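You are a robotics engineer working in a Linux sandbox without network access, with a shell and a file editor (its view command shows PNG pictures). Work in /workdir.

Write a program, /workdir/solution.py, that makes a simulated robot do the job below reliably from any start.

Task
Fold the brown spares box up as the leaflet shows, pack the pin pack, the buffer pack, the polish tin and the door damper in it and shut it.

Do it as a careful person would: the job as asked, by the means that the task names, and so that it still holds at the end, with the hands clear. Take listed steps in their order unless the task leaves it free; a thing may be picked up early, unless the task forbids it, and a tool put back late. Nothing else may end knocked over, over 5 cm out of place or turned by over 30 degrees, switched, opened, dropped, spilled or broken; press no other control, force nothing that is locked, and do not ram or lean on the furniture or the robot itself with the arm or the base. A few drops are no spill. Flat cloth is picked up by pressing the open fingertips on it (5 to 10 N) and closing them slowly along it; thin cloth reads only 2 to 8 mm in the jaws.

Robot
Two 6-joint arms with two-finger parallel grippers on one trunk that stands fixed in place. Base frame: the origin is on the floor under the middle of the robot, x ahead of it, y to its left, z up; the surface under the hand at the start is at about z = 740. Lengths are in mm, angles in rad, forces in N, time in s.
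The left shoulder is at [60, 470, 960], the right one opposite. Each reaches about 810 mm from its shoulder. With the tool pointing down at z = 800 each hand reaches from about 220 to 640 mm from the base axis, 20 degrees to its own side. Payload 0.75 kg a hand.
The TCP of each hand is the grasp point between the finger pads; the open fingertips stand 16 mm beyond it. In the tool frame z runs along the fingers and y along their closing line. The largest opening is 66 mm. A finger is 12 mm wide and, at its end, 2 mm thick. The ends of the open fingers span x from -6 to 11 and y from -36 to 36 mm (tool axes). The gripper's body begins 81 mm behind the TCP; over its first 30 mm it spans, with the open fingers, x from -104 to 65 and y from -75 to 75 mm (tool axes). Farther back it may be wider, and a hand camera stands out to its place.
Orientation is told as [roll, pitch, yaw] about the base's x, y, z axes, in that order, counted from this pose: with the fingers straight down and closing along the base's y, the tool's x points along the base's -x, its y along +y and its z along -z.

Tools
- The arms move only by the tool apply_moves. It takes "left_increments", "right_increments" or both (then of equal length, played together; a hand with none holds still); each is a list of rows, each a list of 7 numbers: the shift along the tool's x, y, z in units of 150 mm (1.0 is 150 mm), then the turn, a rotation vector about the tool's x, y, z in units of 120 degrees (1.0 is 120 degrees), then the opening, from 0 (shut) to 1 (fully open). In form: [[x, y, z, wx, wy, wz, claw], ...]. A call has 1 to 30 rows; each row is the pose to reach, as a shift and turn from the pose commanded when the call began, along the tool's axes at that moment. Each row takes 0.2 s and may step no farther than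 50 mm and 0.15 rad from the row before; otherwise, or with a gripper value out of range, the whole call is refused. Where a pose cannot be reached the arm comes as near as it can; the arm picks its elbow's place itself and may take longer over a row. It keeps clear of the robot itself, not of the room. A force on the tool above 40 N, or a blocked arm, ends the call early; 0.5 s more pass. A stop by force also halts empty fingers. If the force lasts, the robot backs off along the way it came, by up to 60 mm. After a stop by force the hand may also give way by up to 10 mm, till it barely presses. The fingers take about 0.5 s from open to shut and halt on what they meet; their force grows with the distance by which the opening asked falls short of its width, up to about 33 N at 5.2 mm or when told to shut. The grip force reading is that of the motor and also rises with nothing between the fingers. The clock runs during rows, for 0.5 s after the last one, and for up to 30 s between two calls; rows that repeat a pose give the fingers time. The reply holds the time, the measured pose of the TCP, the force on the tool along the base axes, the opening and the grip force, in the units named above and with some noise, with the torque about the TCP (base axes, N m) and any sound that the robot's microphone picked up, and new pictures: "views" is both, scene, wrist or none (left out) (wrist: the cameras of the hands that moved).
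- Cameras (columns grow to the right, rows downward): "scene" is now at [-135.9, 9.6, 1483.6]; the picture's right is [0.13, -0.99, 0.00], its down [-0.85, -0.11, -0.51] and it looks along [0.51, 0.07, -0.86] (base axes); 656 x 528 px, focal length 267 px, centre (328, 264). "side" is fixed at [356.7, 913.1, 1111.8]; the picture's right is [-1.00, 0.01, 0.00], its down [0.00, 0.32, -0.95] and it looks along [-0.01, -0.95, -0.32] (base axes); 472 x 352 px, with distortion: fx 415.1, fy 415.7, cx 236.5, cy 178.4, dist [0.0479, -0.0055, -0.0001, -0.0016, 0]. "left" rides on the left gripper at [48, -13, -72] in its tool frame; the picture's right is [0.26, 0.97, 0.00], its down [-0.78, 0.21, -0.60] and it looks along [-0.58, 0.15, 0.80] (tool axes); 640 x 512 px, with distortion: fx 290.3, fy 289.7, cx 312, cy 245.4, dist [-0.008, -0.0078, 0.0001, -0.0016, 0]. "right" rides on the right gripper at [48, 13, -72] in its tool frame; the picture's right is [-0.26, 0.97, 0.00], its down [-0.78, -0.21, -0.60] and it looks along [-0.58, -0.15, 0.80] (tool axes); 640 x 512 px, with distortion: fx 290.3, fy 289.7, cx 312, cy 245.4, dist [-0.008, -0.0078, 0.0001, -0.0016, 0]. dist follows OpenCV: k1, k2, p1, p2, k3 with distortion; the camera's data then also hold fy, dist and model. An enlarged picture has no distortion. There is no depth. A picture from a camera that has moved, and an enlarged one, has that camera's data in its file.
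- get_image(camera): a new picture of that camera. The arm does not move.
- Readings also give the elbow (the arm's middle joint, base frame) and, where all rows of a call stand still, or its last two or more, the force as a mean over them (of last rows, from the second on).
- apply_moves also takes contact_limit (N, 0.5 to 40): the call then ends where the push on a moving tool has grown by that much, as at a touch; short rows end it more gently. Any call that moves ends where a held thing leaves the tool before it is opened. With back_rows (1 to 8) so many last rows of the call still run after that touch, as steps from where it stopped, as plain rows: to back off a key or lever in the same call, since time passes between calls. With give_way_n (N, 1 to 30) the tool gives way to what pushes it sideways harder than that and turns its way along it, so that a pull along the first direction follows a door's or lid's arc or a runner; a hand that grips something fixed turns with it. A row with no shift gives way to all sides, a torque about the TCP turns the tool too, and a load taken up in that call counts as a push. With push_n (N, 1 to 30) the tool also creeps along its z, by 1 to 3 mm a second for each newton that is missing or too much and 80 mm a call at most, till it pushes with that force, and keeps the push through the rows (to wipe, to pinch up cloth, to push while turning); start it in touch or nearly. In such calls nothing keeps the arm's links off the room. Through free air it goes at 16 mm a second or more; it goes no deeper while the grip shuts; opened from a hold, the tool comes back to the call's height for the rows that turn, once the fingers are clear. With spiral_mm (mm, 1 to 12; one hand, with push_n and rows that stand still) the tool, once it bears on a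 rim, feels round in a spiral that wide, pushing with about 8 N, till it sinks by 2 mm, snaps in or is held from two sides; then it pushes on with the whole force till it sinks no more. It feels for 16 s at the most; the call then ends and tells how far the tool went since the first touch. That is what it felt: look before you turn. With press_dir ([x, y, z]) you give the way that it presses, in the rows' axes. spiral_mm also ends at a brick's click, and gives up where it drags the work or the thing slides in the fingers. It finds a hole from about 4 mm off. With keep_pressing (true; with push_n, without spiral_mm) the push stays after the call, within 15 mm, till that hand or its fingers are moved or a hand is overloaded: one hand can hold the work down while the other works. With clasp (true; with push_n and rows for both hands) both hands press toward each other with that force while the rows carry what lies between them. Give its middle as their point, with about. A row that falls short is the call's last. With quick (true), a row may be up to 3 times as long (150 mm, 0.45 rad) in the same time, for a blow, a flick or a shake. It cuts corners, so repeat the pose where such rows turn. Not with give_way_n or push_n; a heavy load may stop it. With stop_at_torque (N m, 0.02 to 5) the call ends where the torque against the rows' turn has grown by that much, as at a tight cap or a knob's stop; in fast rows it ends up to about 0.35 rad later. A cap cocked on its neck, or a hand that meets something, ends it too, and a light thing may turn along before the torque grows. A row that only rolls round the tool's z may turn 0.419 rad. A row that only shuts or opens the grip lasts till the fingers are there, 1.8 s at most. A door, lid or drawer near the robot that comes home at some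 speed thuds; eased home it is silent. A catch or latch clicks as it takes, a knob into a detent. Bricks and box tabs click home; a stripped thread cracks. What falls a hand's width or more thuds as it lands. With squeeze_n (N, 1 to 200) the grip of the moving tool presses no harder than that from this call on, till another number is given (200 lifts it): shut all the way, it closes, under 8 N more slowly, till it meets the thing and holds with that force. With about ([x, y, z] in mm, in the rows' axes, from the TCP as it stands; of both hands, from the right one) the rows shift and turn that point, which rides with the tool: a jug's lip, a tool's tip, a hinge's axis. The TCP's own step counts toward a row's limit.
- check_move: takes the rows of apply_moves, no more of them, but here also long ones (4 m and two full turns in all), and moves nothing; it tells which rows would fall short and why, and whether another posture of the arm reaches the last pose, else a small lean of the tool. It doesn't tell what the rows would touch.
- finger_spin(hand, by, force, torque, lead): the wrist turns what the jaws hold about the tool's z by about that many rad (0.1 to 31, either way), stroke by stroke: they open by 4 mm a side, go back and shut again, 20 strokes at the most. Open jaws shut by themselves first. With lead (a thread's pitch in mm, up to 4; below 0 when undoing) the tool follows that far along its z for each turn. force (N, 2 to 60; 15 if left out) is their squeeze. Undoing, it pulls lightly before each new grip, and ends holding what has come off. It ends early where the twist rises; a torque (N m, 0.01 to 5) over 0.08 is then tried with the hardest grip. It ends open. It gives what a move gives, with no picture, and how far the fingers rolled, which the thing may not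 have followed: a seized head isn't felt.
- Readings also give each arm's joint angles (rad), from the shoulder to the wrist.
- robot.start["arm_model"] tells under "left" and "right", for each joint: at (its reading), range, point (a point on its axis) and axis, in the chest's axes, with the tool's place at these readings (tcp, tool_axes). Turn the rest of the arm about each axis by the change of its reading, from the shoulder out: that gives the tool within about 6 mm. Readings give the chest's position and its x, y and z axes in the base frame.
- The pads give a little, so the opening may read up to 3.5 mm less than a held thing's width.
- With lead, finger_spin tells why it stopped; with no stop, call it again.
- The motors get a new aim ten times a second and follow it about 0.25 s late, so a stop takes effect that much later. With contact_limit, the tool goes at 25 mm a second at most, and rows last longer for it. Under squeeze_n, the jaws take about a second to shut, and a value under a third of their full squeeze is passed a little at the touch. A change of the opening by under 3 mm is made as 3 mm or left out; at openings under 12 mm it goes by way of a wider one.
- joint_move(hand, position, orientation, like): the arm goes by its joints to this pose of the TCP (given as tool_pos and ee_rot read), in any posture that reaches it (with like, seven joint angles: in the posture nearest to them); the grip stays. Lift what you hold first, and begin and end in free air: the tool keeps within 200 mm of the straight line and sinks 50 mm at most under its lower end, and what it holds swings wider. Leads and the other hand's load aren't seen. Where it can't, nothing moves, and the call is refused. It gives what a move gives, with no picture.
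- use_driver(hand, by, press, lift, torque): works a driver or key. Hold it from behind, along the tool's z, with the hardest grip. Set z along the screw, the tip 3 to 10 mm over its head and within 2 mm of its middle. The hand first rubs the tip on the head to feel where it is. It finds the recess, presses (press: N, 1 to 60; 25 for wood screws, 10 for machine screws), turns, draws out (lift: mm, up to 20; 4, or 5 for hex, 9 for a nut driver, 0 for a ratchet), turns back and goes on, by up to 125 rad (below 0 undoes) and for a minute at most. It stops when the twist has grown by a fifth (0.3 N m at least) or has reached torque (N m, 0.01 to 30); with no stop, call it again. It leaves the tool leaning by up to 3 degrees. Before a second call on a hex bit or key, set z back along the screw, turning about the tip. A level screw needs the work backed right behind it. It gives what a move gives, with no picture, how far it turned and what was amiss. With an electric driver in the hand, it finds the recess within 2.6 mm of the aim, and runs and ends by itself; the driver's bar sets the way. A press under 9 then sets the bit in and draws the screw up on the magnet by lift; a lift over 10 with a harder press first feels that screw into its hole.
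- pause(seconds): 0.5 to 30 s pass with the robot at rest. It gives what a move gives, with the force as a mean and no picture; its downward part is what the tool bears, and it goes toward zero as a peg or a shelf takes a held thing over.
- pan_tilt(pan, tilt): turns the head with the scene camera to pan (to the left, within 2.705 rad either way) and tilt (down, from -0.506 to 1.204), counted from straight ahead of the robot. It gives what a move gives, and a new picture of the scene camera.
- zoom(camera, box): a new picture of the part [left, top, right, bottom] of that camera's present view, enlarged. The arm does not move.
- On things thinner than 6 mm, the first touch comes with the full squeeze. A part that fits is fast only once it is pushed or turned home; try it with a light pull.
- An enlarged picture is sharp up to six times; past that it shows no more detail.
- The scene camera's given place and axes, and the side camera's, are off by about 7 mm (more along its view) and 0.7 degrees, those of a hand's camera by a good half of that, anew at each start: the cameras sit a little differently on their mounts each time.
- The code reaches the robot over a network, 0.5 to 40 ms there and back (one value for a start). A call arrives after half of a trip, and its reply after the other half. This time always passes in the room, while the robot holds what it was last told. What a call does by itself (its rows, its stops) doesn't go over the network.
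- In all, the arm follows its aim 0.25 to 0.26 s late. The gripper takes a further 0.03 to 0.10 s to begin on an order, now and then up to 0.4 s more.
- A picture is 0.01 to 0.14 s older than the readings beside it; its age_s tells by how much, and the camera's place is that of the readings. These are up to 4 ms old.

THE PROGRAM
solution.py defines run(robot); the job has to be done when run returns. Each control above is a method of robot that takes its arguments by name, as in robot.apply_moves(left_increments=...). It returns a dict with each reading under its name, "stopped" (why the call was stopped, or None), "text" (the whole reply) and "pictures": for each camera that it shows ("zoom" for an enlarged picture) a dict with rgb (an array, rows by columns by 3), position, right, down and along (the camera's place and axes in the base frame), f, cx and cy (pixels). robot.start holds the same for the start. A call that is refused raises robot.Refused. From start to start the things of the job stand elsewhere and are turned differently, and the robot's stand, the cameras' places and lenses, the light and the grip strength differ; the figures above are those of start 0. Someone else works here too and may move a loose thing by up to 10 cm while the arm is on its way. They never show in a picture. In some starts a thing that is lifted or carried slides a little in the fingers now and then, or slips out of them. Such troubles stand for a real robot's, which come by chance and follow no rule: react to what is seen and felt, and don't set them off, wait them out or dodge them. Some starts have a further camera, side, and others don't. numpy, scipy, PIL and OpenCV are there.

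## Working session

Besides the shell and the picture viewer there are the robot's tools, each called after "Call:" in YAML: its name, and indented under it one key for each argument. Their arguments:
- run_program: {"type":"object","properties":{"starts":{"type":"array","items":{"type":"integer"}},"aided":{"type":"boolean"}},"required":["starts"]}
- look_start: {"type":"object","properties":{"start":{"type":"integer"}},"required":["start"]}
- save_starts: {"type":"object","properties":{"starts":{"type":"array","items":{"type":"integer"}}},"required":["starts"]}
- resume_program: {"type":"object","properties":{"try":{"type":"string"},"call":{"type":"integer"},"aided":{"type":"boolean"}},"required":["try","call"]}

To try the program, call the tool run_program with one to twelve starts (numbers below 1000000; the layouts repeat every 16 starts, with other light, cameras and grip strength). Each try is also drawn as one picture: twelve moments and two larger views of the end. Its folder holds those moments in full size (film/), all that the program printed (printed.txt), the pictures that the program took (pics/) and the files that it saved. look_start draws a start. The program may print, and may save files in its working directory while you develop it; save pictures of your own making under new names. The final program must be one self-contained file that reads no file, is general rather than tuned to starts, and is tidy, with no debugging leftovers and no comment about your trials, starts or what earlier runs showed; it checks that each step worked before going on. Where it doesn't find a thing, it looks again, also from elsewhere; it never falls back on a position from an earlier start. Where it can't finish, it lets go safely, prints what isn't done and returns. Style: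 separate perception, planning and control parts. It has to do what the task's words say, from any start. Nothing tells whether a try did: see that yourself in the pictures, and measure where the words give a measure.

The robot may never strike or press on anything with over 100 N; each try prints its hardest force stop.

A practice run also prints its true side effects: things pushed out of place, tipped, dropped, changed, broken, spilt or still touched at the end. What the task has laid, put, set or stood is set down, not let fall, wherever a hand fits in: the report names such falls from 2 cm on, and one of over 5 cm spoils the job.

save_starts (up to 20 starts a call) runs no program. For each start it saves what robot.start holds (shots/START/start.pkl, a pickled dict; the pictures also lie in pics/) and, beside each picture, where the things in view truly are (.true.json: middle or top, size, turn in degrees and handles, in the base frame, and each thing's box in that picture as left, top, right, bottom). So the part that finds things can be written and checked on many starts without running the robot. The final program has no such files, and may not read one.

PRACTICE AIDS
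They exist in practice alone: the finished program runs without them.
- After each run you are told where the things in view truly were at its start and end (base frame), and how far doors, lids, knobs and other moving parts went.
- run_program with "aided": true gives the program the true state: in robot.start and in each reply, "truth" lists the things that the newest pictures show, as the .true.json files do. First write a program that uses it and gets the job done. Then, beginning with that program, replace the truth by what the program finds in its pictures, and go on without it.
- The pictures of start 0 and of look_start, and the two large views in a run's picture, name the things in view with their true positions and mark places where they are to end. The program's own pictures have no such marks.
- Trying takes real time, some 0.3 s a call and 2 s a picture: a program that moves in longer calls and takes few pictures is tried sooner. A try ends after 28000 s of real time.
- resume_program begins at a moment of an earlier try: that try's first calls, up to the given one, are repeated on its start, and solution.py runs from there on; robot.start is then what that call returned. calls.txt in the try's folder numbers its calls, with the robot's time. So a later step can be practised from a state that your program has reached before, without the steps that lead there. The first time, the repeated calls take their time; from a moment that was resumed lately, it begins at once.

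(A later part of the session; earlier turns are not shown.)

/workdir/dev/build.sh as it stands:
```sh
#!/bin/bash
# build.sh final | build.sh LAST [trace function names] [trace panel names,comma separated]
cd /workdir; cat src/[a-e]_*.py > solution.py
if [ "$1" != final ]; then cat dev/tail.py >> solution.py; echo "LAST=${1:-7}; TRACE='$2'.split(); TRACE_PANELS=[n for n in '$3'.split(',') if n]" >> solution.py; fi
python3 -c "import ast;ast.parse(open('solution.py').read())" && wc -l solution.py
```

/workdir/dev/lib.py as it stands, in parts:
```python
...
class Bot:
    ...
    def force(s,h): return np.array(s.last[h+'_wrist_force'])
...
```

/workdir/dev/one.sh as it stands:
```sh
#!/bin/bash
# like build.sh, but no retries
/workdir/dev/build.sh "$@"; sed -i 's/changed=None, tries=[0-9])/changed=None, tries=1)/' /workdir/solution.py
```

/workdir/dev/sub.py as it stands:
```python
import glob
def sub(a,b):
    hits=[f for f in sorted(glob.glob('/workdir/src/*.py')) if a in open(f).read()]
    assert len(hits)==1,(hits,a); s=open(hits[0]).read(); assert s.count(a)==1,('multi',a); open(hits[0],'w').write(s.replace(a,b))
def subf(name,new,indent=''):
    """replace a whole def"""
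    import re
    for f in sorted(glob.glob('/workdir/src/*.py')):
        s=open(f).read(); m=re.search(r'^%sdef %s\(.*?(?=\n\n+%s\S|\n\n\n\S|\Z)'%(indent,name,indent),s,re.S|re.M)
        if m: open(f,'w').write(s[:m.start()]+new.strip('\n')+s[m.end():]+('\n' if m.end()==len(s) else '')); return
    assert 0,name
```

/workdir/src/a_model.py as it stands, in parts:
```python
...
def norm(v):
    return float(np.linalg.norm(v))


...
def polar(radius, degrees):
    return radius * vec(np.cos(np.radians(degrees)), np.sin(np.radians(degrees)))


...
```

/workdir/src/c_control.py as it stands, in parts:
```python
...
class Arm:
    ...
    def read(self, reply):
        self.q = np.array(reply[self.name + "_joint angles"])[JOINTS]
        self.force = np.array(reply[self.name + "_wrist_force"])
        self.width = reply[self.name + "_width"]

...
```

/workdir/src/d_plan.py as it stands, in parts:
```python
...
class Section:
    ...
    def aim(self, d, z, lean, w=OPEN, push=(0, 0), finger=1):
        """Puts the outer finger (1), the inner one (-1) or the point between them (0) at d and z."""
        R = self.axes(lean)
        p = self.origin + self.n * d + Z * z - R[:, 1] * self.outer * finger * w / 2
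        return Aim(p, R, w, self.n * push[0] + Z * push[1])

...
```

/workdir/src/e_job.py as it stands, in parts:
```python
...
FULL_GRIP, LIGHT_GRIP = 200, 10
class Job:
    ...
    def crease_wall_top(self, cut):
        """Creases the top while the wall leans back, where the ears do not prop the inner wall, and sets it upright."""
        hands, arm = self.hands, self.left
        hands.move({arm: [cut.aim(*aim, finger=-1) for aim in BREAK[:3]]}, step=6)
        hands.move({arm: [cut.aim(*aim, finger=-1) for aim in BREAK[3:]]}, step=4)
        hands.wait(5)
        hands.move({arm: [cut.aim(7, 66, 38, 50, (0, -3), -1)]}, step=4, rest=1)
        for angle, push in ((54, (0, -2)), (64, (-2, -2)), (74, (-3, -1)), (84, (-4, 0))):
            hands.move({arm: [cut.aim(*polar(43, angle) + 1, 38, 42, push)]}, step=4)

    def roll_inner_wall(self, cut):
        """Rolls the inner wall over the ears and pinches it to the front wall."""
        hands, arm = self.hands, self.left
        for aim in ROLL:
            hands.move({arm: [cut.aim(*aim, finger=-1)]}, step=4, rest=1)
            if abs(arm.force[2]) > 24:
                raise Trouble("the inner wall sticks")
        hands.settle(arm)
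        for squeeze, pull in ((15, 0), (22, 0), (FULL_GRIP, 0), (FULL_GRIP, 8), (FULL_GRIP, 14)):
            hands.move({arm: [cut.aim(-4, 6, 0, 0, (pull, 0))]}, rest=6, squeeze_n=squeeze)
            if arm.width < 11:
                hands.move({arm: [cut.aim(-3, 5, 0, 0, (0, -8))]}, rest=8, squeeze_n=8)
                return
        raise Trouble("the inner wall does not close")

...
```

Call:
resume_program:
  try: "046_start0"
  call: 289
  aided: true

```text
start 0: the program ran to its end; ended at 560 s after 56 calls; force stops 0; side effects: none; picture: runs/052_start0/film.png
truly, at the start (base frame, mm): brown spares box middle [424.0, -42.0, 741.0], turned -151.0 degrees; pin pack middle [620.0, 323.0, 750.0], turned -163.0 degrees; brown spares box inside top [425.0, -44.0, 743.0], turned -151.0 degrees; buffer pack middle [471.0, 300.0, 749.0], turned -161.0 degrees; polish tin middle [359.0, 349.0, 749.0], turned -180.0 degrees; door damper middle [298.0, 216.0, 748.0], turned -108.0 degrees; brown spares box right front ear middle [265.0, -7.0, 741.0], turned to -0.0 degrees (shut 90.0, open 0.0); brown spares box front wall middle [373.0, 52.0, 741.0], turned to -0.0 degrees (shut 90.0, open 0.0); brown spares box wall top middle [359.0, 77.0, 741.0], turned to -0.0 degrees (shut 90.0, open 0.0); brown spares box right side middle [317.0, -101.0, 741.0], turned to 0.0 degrees (shut 90.0, open 0.0); brown spares box inner wall middle [345.0, 102.0, 741.0], turned to -0.0 degrees (shut 90.0, open 0.0); brown spares box right back ear middle [368.0, -195.0, 741.0], turned to 0.0 degrees (shut 90.0, open 0.0); brown spares box left front ear middle [480.0, 111.0, 741.0], turned to -0.0 degrees (shut 90.0, open 0.0); brown spares box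 back wall middle [476.0, -136.0, 741.0], turned to -0.0 degrees (shut 90.0, open 0.0); brown spares box left side middle [531.0, 16.0, 741.0], turned to 0.0 degrees (shut 90.0, open 0.0); brown spares box left back ear middle [582.0, -77.0, 741.0], turned to 0.0 degrees (shut 90.0, open 0.0)
truly, at the end (base frame, mm): brown spares box middle [395.0, -72.0, 742.0], turned -180.0 degrees; pin pack middle [620.0, 323.0, 750.0], turned -163.0 degrees; brown spares box inside top [395.0, -74.0, 743.0], turned -180.0 degrees; buffer pack middle [471.0, 300.0, 749.0], turned -161.0 degrees; polish tin middle [359.0, 349.0, 749.0], turned -180.0 degrees; door damper middle [298.0, 216.0, 748.0], turned -108.0 degrees; brown spares box lid flap middle [398.0, -379.0, 742.0], turned to 0.0 degrees (shut 90.0, open 0.0); brown spares box right lid wing middle [285.0, -286.0, 742.0], turned to 0.1 degrees (shut 90.0, open 0.0); brown spares box lid middle [397.0, -282.0, 742.0], turned to -0.0 degrees (shut 90.0, open 0.0); brown spares box left lid wing middle [509.0, -284.0, 742.0], turned to 0.1 degrees (shut 90.0, open 0.0); brown spares box right back ear middle [323.0, -151.0, 771.0], turned to 90.1 degrees (shut 90.0, open 0.0); brown spares box back wall middle [396.0, -180.0, 742.0], turned to 0.0 degrees (shut 90.0, open 0.0); brown spares box left back ear middle [466.0, -147.0, 769.0], turned to 95.3 degrees (shut 90.0, open 0.0)
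truly, parts that move: brown spares box right front ear turns from 90 (shut) to 0 (open) degrees: -0 at the start, -0 to 98.6 on the way, 87.7 at the end; brown spares box front wall turns from 90 (shut) to 0 (open) degrees: -0 at the start, -0 to 87.4 on the way, 48.3 at the end; brown spares box wall top turns from 90 (shut) to 0 (open) degrees: -0 at the start, -0.1 to 93.1 on the way, 53.4 at the end; brown spares box right side turns from 90 (shut) to 0 (open) degrees: 0 at the start, 0 to 92 on the way, 80.4 at the end; brown spares box inner wall turns from 90 (shut) to 0 (open) degrees: -0 at the start, -1.6 to 53.4 on the way, 24.1 at the end; brown spares box right back ear turns from 90 (shut) to 0 (open) degrees: 0 at the start, 0 to 90.2 on the way, 90.1 at the end; brown spares box left front ear turns from 90 (shut) to 0 (open) degrees: -0 at the start, -0 to 96.3 on the way, 84.2 at the end; brown spares box back wall turns from 90 (shut) to 0 (open) degrees: -0 at the start, -0.1 to -0 on the way, 0 at the end
STEP 3 roll the front wall in call 289 t 475
      #295 touch_dow:1203 FW 0 ns 80 fs 86 nfe 88 ffe 84 | r(-1 50 6) F(5 6 15) w0 | 394 -67 -180
      #315 crease_wa:1532 FW 83 top 15 IW 5 ns 80 fs 84 nfe 88 ffe 88 | l(1 -109 86) F(2 -5 0) w60 | 395 -66 -179
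      #317 crease_wa:1533 FW 58 top 90 IW 12 ns 86 fs 86 nfe 85 ffe 85 | l(0 -108 40) F(0 1 11) w52 | 395 -66 -179
      #320 crease_wa:1535 FW 60 top 75 IW 8 ns 80 fs 85 nfe 84 ffe 85 | l(1 -110 47) F(-3 1 0) w51 | 395 -66 -179
      #322 crease_wa:1537 FW 74 top 79 IW 8 ns 81 fs 84 nfe 95 ffe 87 | l(0 -91 47) F(3 -4 5) w44 | 395 -66 -179
      #324 crease_wa:1537 FW 81 top 71 IW 7 ns 81 fs 84 nfe 96 ffe 88 | l(1 -85 50) F(1 -3 2) w43 | 395 -66 -179
      #326 crease_wa:1537 FW 82 top 68 IW 7 ns 81 fs 84 nfe 94 ffe 88 | l(1 -77 54) F(2 -5 1) w43 | 395 -66 -179
      #328 crease_wa:1537 FW 87 top 62 IW 6 ns 81 fs 84 nfe 99 ffe 92 | l(2 -68 57) F(3 -6 1) w44 | 395 -66 -179
      #330 roll_inne:1543 FW 77 top 74 IW 8 ns 82 fs 84 nfe 91 ffe 88 | l(2 -77 55) F(1 0 0) w44 | 395 -66 -179
      #332 roll_inne:1543 FW 76 top 93 IW 13 ns 90 fs 90 nfe 93 ffe 89 | l(2 -76 45) F(3 -2 6) w44 | 395 -66 -179
      #334 roll_inne:1543 FW 78 top 87 IW 24 ns 91 fs 90 nfe 96 ffe 93 | l(1 -74 45) F(7 -7 16) w41 | 395 -66 -180
      #336 roll_inne:1543 FW 81 top 84 IW 30 ns 92 fs 92 nfe 98 ffe 96 | l(1 -71 43) F(9 -9 22) w38 | 395 -66 -180
      #338 roll_inne:1543 FW 83 top 69 IW 53 ns 92 fs 88 nfe 97 ffe 89 | l(0 -69 42) F(14 -15 26) w36 | 395 -66 -180
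      #340 roll_fron:1518 FW 87 top 88 IW 46 ns 90 fs 90 nfe 89 ffe 89 | l(0 -72 19) F(2 -2 2) w66 | 395 -66 -180
   #340 TROUBLE the inner wall sticks @ roll_front_wall:1516 roll_inner_wall:1545
   #344 see (395,-73,180) err(0,-1,0) FW 87 top 4 ns 86 nfe 87 nbe 90 fs 87 ffe 84 fbe 96
FAILED 3 the inner wall sticks
```

```bash
cd /workdir
PYTHONPATH=dev python3 - <<'EOF'
from sub import *
import re
s=open('src/e_job.py').read()
s=re.sub(r'ROLL = \(.*?\n(?=FULL_GRIP)','''ROLL = ((-41, 73, 33, 54, (-2, -3)), (-45, 61, 22, 54, (-1, -6)), (-45, 50, 14, 52, (0, -8)),
        (-41, 38, 9, 48, (2, -8)), (-35, 27, 5, 42, (4, -6)), (-28, 17, 2, 36, (4, -4)), (-24, 6, 0, 32, (4, 0)))
''',s,flags=re.S)
open('src/e_job.py','w').write(s)
sub('''cut.aim(7, 66, 38, 50, (0, -3), -1)''','''cut.aim(7, 70, 45, 50, (0, -2), -1)''')
sub('''((54, (0, -2)), (64, (-2, -2)), (74, (-3, -1)), (84, (-4, 0)))''','''((54, (0, 0)), (64, (-2, 1)), (74, (-3, 1)), (85, (-4, 0)))''')
sub('''cut.aim(*polar(43, angle) + 1, 38, 42, push)''','''cut.aim(*polar(43, angle) + 1, 45, 46, push)''')
sub('if abs(arm.force[2]) > 24:','if norm(arm.force) > 32:')
EOF
dev/one.sh 3 "crease_wall_top roll_inner_wall roll_front_wall touch_down" "front wall,wall top,inner wall,near side,far side,near front ear,far front ear"
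```

```text
1826 solution.py
```

Call:
resume_program:
  try: "046_start0"
  call: 289
  aided: true

```text
start 0: the program ran to its end; ended at 587 s after 80 calls; force stops 0; side effects: none; picture: runs/053_start0/film.png
truly, at the start (base frame, mm): brown spares box middle [424.0, -42.0, 741.0], turned -151.0 degrees; pin pack middle [620.0, 323.0, 750.0], turned -163.0 degrees; brown spares box inside top [425.0, -44.0, 743.0], turned -151.0 degrees; buffer pack middle [471.0, 300.0, 749.0], turned -161.0 degrees; polish tin middle [359.0, 349.0, 749.0], turned -180.0 degrees; door damper middle [298.0, 216.0, 748.0], turned -108.0 degrees; brown spares box right front ear middle [265.0, -7.0, 741.0], turned to -0.0 degrees (shut 90.0, open 0.0); brown spares box front wall middle [373.0, 52.0, 741.0], turned to -0.0 degrees (shut 90.0, open 0.0); brown spares box wall top middle [359.0, 77.0, 741.0], turned to -0.0 degrees (shut 90.0, open 0.0); brown spares box right side middle [317.0, -101.0, 741.0], turned to 0.0 degrees (shut 90.0, open 0.0); brown spares box inner wall middle [345.0, 102.0, 741.0], turned to -0.0 degrees (shut 90.0, open 0.0); brown spares box right back ear middle [368.0, -195.0, 741.0], turned to 0.0 degrees (shut 90.0, open 0.0); brown spares box left front ear middle [480.0, 111.0, 741.0], turned to -0.0 degrees (shut 90.0, open 0.0); brown spares box back wall middle [476.0, -136.0, 741.0], turned to -0.0 degrees (shut 90.0, open 0.0); brown spares box left side middle [531.0, 16.0, 741.0], turned to 0.0 degrees (shut 90.0, open 0.0); brown spares box left back ear middle [582.0, -77.0, 741.0], turned to 0.0 degrees (shut 90.0, open 0.0)
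truly, at the end (base frame, mm): brown spares box middle [397.0, -65.0, 742.0], turned -179.0 degrees; pin pack middle [620.0, 323.0, 750.0], turned -163.0 degrees; brown spares box inside top [397.0, -67.0, 743.0], turned -179.0 degrees; buffer pack middle [471.0, 300.0, 749.0], turned -161.0 degrees; polish tin middle [359.0, 349.0, 749.0], turned -180.0 degrees; door damper middle [298.0, 216.0, 748.0], turned -108.0 degrees; brown spares box lid flap middle [400.0, -372.0, 742.0], turned to 0.0 degrees (shut 90.0, open 0.0); brown spares box right lid wing middle [287.0, -279.0, 742.0], turned to 0.1 degrees (shut 90.0, open 0.0); brown spares box lid middle [399.0, -274.0, 741.0], turned to -0.0 degrees (shut 90.0, open 0.0); brown spares box left lid wing middle [511.0, -276.0, 742.0], turned to 0.1 degrees (shut 90.0, open 0.0); brown spares box back wall middle [398.0, -172.0, 741.0], turned to -0.0 degrees (shut 90.0, open 0.0); brown spares box right back ear middle [329.0, -144.0, 768.0], turned to 90.1 degrees (shut 90.0, open 0.0); brown spares box left back ear middle [466.0, -140.0, 767.0], turned to 95.4 degrees (shut 90.0, open 0.0)
truly, parts that move: brown spares box right front ear turns from 90 (shut) to 0 (open) degrees: -0 at the start, -0 to 101 on the way, 89.6 at the end; brown spares box front wall turns from 90 (shut) to 0 (open) degrees: -0 at the start, -0 to 90.4 on the way, 89.5 at the end; brown spares box wall top turns from 90 (shut) to 0 (open) degrees: -0 at the start, -0.1 to 97.4 on the way, 84.3 at the end; brown spares box right side turns from 90 (shut) to 0 (open) degrees: 0 at the start, 0 to 91.6 on the way, 88.9 at the end; brown spares box inner wall turns from 90 (shut) to 0 (open) degrees: -0 at the start, -1.6 to 110.2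 on the way, 94.9 at the end; brown spares box right back ear turns from 90 (shut) to 0 (open) degrees: 0 at the start, 0 to 90.2 on the way, 90.1 at the end; brown spares box left front ear turns from 90 (shut) to 0 (open) degrees: -0 at the start, -0 to 93.4 on the way, 89.6 at the end; brown spares box back wall turns from 90 (shut) to 0 (open) degrees: -0 at the start, -0.1 to 0.2 on the way, -0 at the end
 #295 touch_dow:1203 FW 0 ns 80 fs 86 nfe 88 ffe 84 | r(0 50 6) F(4 4 14) w0 | 395 -67 -179
      #316 crease_wa:1532 FW 82 top 17 IW 5 ns 80 fs 84 nfe 88 ffe 88 | l(0 -109 87) F(3 -5 0) w60 | 396 -66 -179
      #318 crease_wa:1533 FW 59 top 89 IW 14 ns 86 fs 86 nfe 85 ffe 85 | l(0 -108 40) F(-1 2 11) w52 | 396 -66 -179
      #321 crease_wa:1535 FW 64 top 63 IW 8 ns 80 fs 85 nfe 85 ffe 86 | l(1 -108 48) F(-3 2 -2) w51 | 396 -66 -179
      #323 crease_wa:1537 FW 74 top 64 IW 8 ns 80 fs 85 nfe 86 ffe 87 | l(0 -92 51) F(3 -5 1) w45 | 396 -66 -179
      #325 crease_wa:1537 FW 75 top 64 IW 8 ns 80 fs 85 nfe 86 ffe 87 | l(0 -84 56) F(2 -3 0) w45 | 396 -66 -179
      #327 crease_wa:1537 FW 78 top 60 IW 8 ns 80 fs 85 nfe 87 ffe 88 | l(0 -76 59) F(4 -4 2) w45 | 396 -66 -179
      #329 crease_wa:1537 FW 89 top 50 IW 6 ns 80 fs 85 nfe 97 ffe 92 | l(0 -68 61) F(3 -6 2) w45 | 396 -66 -179
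      #331 roll_inne:1543 FW 88 top 65 IW 9 ns 82 fs 85 nfe 100 ffe 92 | l(1 -64 54) F(2 -4 2) w54 | 396 -66 -179
      #333 roll_inne:1543 FW 88 top 82 IW 13 ns 88 fs 88 nfe 101 ffe 93 | l(0 -63 44) F(1 -2 4) w55 | 396 -66 -179
      #335 roll_inne:1543 FW 87 top 92 IW 18 ns 92 fs 89 nfe 98 ffe 90 | l(0 -65 36) F(3 -4 8) w52 | 396 -66 -179
      #337 roll_inne:1543 FW 88 top 85 IW 38 ns 92 fs 89 nfe 96 ffe 89 | l(1 -66 31) F(2 -4 12) w49 | 396 -66 -179
      #339 roll_inne:1543 FW 89 top 97 IW 52 ns 90 fs 90 nfe 90 ffe 90 | l(0 -73 15) F(2 -1 4) w42 | 396 -66 -179
      #341 roll_inne:1543 FW 89 top 97 IW 62 ns 90 fs 90 nfe 90 ffe 90 | l(0 -76 9) F(4 -3 3) w36 | 396 -66 -179
      #343 roll_inne:1543 FW 89 top 97 IW 62 ns 90 fs 90 nfe 90 ffe 90 | l(0 -72 8) F(5 -3 4) w33 | 396 -66 -179
      #349 roll_inne:1548 FW 89 top 89 IW 74 ns 90 fs 90 nfe 90 ffe 90 | l(2 -73 6) F(-2 7 0) w24 | 395 -64 -179
      #351 roll_inne:1548 FW 89 top 72 IW 100 ns 89 fs 90 nfe 90 ffe 90 | l(3 -76 5) F(-1 2 -3) w15 | 395 -64 -179
      #353 roll_inne:1548 FW 90 top 70 IW 110 ns 89 fs 90 nfe 90 ffe 90 | l(0 -79 5) F(7 -8 4) w8 | 396 -65 -179
      #355 roll_inne:1550 FW 90 top 74 IW 106 ns 89 fs 90 nfe 90 ffe 90 | l(0 -79 5) F(-1 5 1) w9 | 396 -65 -179
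      #357 roll_fron:1518 FW 90 top 76 IW 103 ns 88 fs 90 nfe 90 ffe 90 | l(0 -79 6) F(0 -1 -2) w66 | 396 -65 -179
   #362 heard: click, click
      #363 touch_dow:1203 FW 90 top 81 IW 98 ns 89 fs 89 nfe 90 ffe 90 | l(2 -76 55) F(3 -3 11) w0 | 397 -65 -180
   #368 see (397,-64,180) err(0,0,-1) FW 92 top 84 IW 96 ns 90 nbe 90 fs 91 fbe 93
END call 369 t 587
```

```bash
cd /workdir; dev/one.sh 7 "close_lid" "back wall,lid,flap,near wing,far wing"
```

```text
1826 solution.py
```

Call:
resume_program:
  try: "053_start0"
  call: 369
  aided: true

```text
start 0: the program ran to its end; ended at 640 s after 26 calls; force stops 0; side effects: none; picture: runs/054_start0/film.png
truly, at the start (base frame, mm): brown spares box middle [424.0, -42.0, 741.0], turned -151.0 degrees; pin pack middle [620.0, 323.0, 750.0], turned -163.0 degrees; brown spares box inside top [425.0, -44.0, 743.0], turned -151.0 degrees; buffer pack middle [471.0, 300.0, 749.0], turned -161.0 degrees; polish tin middle [359.0, 349.0, 749.0], turned -180.0 degrees; door damper middle [298.0, 216.0, 748.0], turned -108.0 degrees; brown spares box right front ear middle [265.0, -7.0, 741.0], turned to -0.0 degrees (shut 90.0, open 0.0); brown spares box front wall middle [373.0, 52.0, 741.0], turned to -0.0 degrees (shut 90.0, open 0.0); brown spares box wall top middle [359.0, 77.0, 741.0], turned to -0.0 degrees (shut 90.0, open 0.0); brown spares box right side middle [317.0, -101.0, 741.0], turned to 0.0 degrees (shut 90.0, open 0.0); brown spares box inner wall middle [345.0, 102.0, 741.0], turned to -0.0 degrees (shut 90.0, open 0.0); brown spares box right back ear middle [368.0, -195.0, 741.0], turned to 0.0 degrees (shut 90.0, open 0.0); brown spares box left front ear middle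 [480.0, 111.0, 741.0], turned to -0.0 degrees (shut 90.0, open 0.0); brown spares box back wall middle [476.0, -136.0, 741.0], turned to -0.0 degrees (shut 90.0, open 0.0); brown spares box left side middle [531.0, 16.0, 741.0], turned to 0.0 degrees (shut 90.0, open 0.0); brown spares box left back ear middle [582.0, -77.0, 741.0], turned to 0.0 degrees (shut 90.0, open 0.0)
truly, at the end (base frame, mm): brown spares box middle [391.0, -46.0, 742.0], turned -179.0 degrees; pin pack middle [620.0, 323.0, 750.0], turned -163.0 degrees; brown spares box inside top [391.0, -48.0, 743.0], turned -179.0 degrees; buffer pack middle [471.0, 300.0, 749.0], turned -161.0 degrees; polish tin middle [359.0, 349.0, 749.0], turned -180.0 degrees; door damper middle [298.0, 216.0, 748.0], turned -108.0 degrees; brown spares box lid flap middle [398.0, -353.0, 742.0], turned to 0.9 degrees (shut 90.0, open 0.0); brown spares box right lid wing middle [284.0, -261.0, 742.0], turned to 0.1 degrees (shut 90.0, open 0.0); brown spares box lid middle [396.0, -256.0, 741.0], turned to -0.0 degrees (shut 90.0, open 0.0); brown spares box left lid wing middle [507.0, -256.0, 742.0], turned to 0.1 degrees (shut 90.0, open 0.0); brown spares box back wall middle [393.0, -154.0, 742.0], turned to -0.0 degrees (shut 90.0, open 0.0); brown spares box right back ear middle [324.0, -126.0, 768.0], turned to 90.0 degrees (shut 90.0, open 0.0); brown spares box left back ear middle [461.0, -120.0, 767.0], turned to 95.2 degrees (shut 90.0, open 0.0)
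truly, parts that move: brown spares box right front ear turns from 90 (shut) to 0 (open) degrees: -0 at the start, -0 to 101 on the way, 89.6 at the end; brown spares box front wall turns from 90 (shut) to 0 (open) degrees: -0 at the start, -0 to 90.4 on the way, 89.5 at the end; brown spares box wall top turns from 90 (shut) to 0 (open) degrees: -0 at the start, -0.1 to 97.4 on the way, 84.3 at the end; brown spares box right side turns from 90 (shut) to 0 (open) degrees: 0 at the start, 0 to 91.6 on the way, 88.9 at the end; brown spares box inner wall turns from 90 (shut) to 0 (open) degrees: -0 at the start, -1.6 to 110.2 on the way, 94.9 at the end; brown spares box right back ear turns from 90 (shut) to 0 (open) degrees: 0 at the start, 0 to 90.2 on the way, 90 at the end; brown spares box left front ear turns from 90 (shut) to 0 (open) degrees: -0 at the start, -0 to 93.4 on the way, 89.6 at the end; brown spares box back wall turns from 90 (shut) to 0 (open) degrees: -0 at the start, -0.1 to 9.7 on the way, -0 at the end
STEP 4 fold the back wall up call 369 t 587
   #394 see (391,-45,181) err(0,0,-0) FW 92 top 84 IW 96 ns 90 nbe 90 fs 91 fbe 92/95
FAILED 4 it did not work
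```

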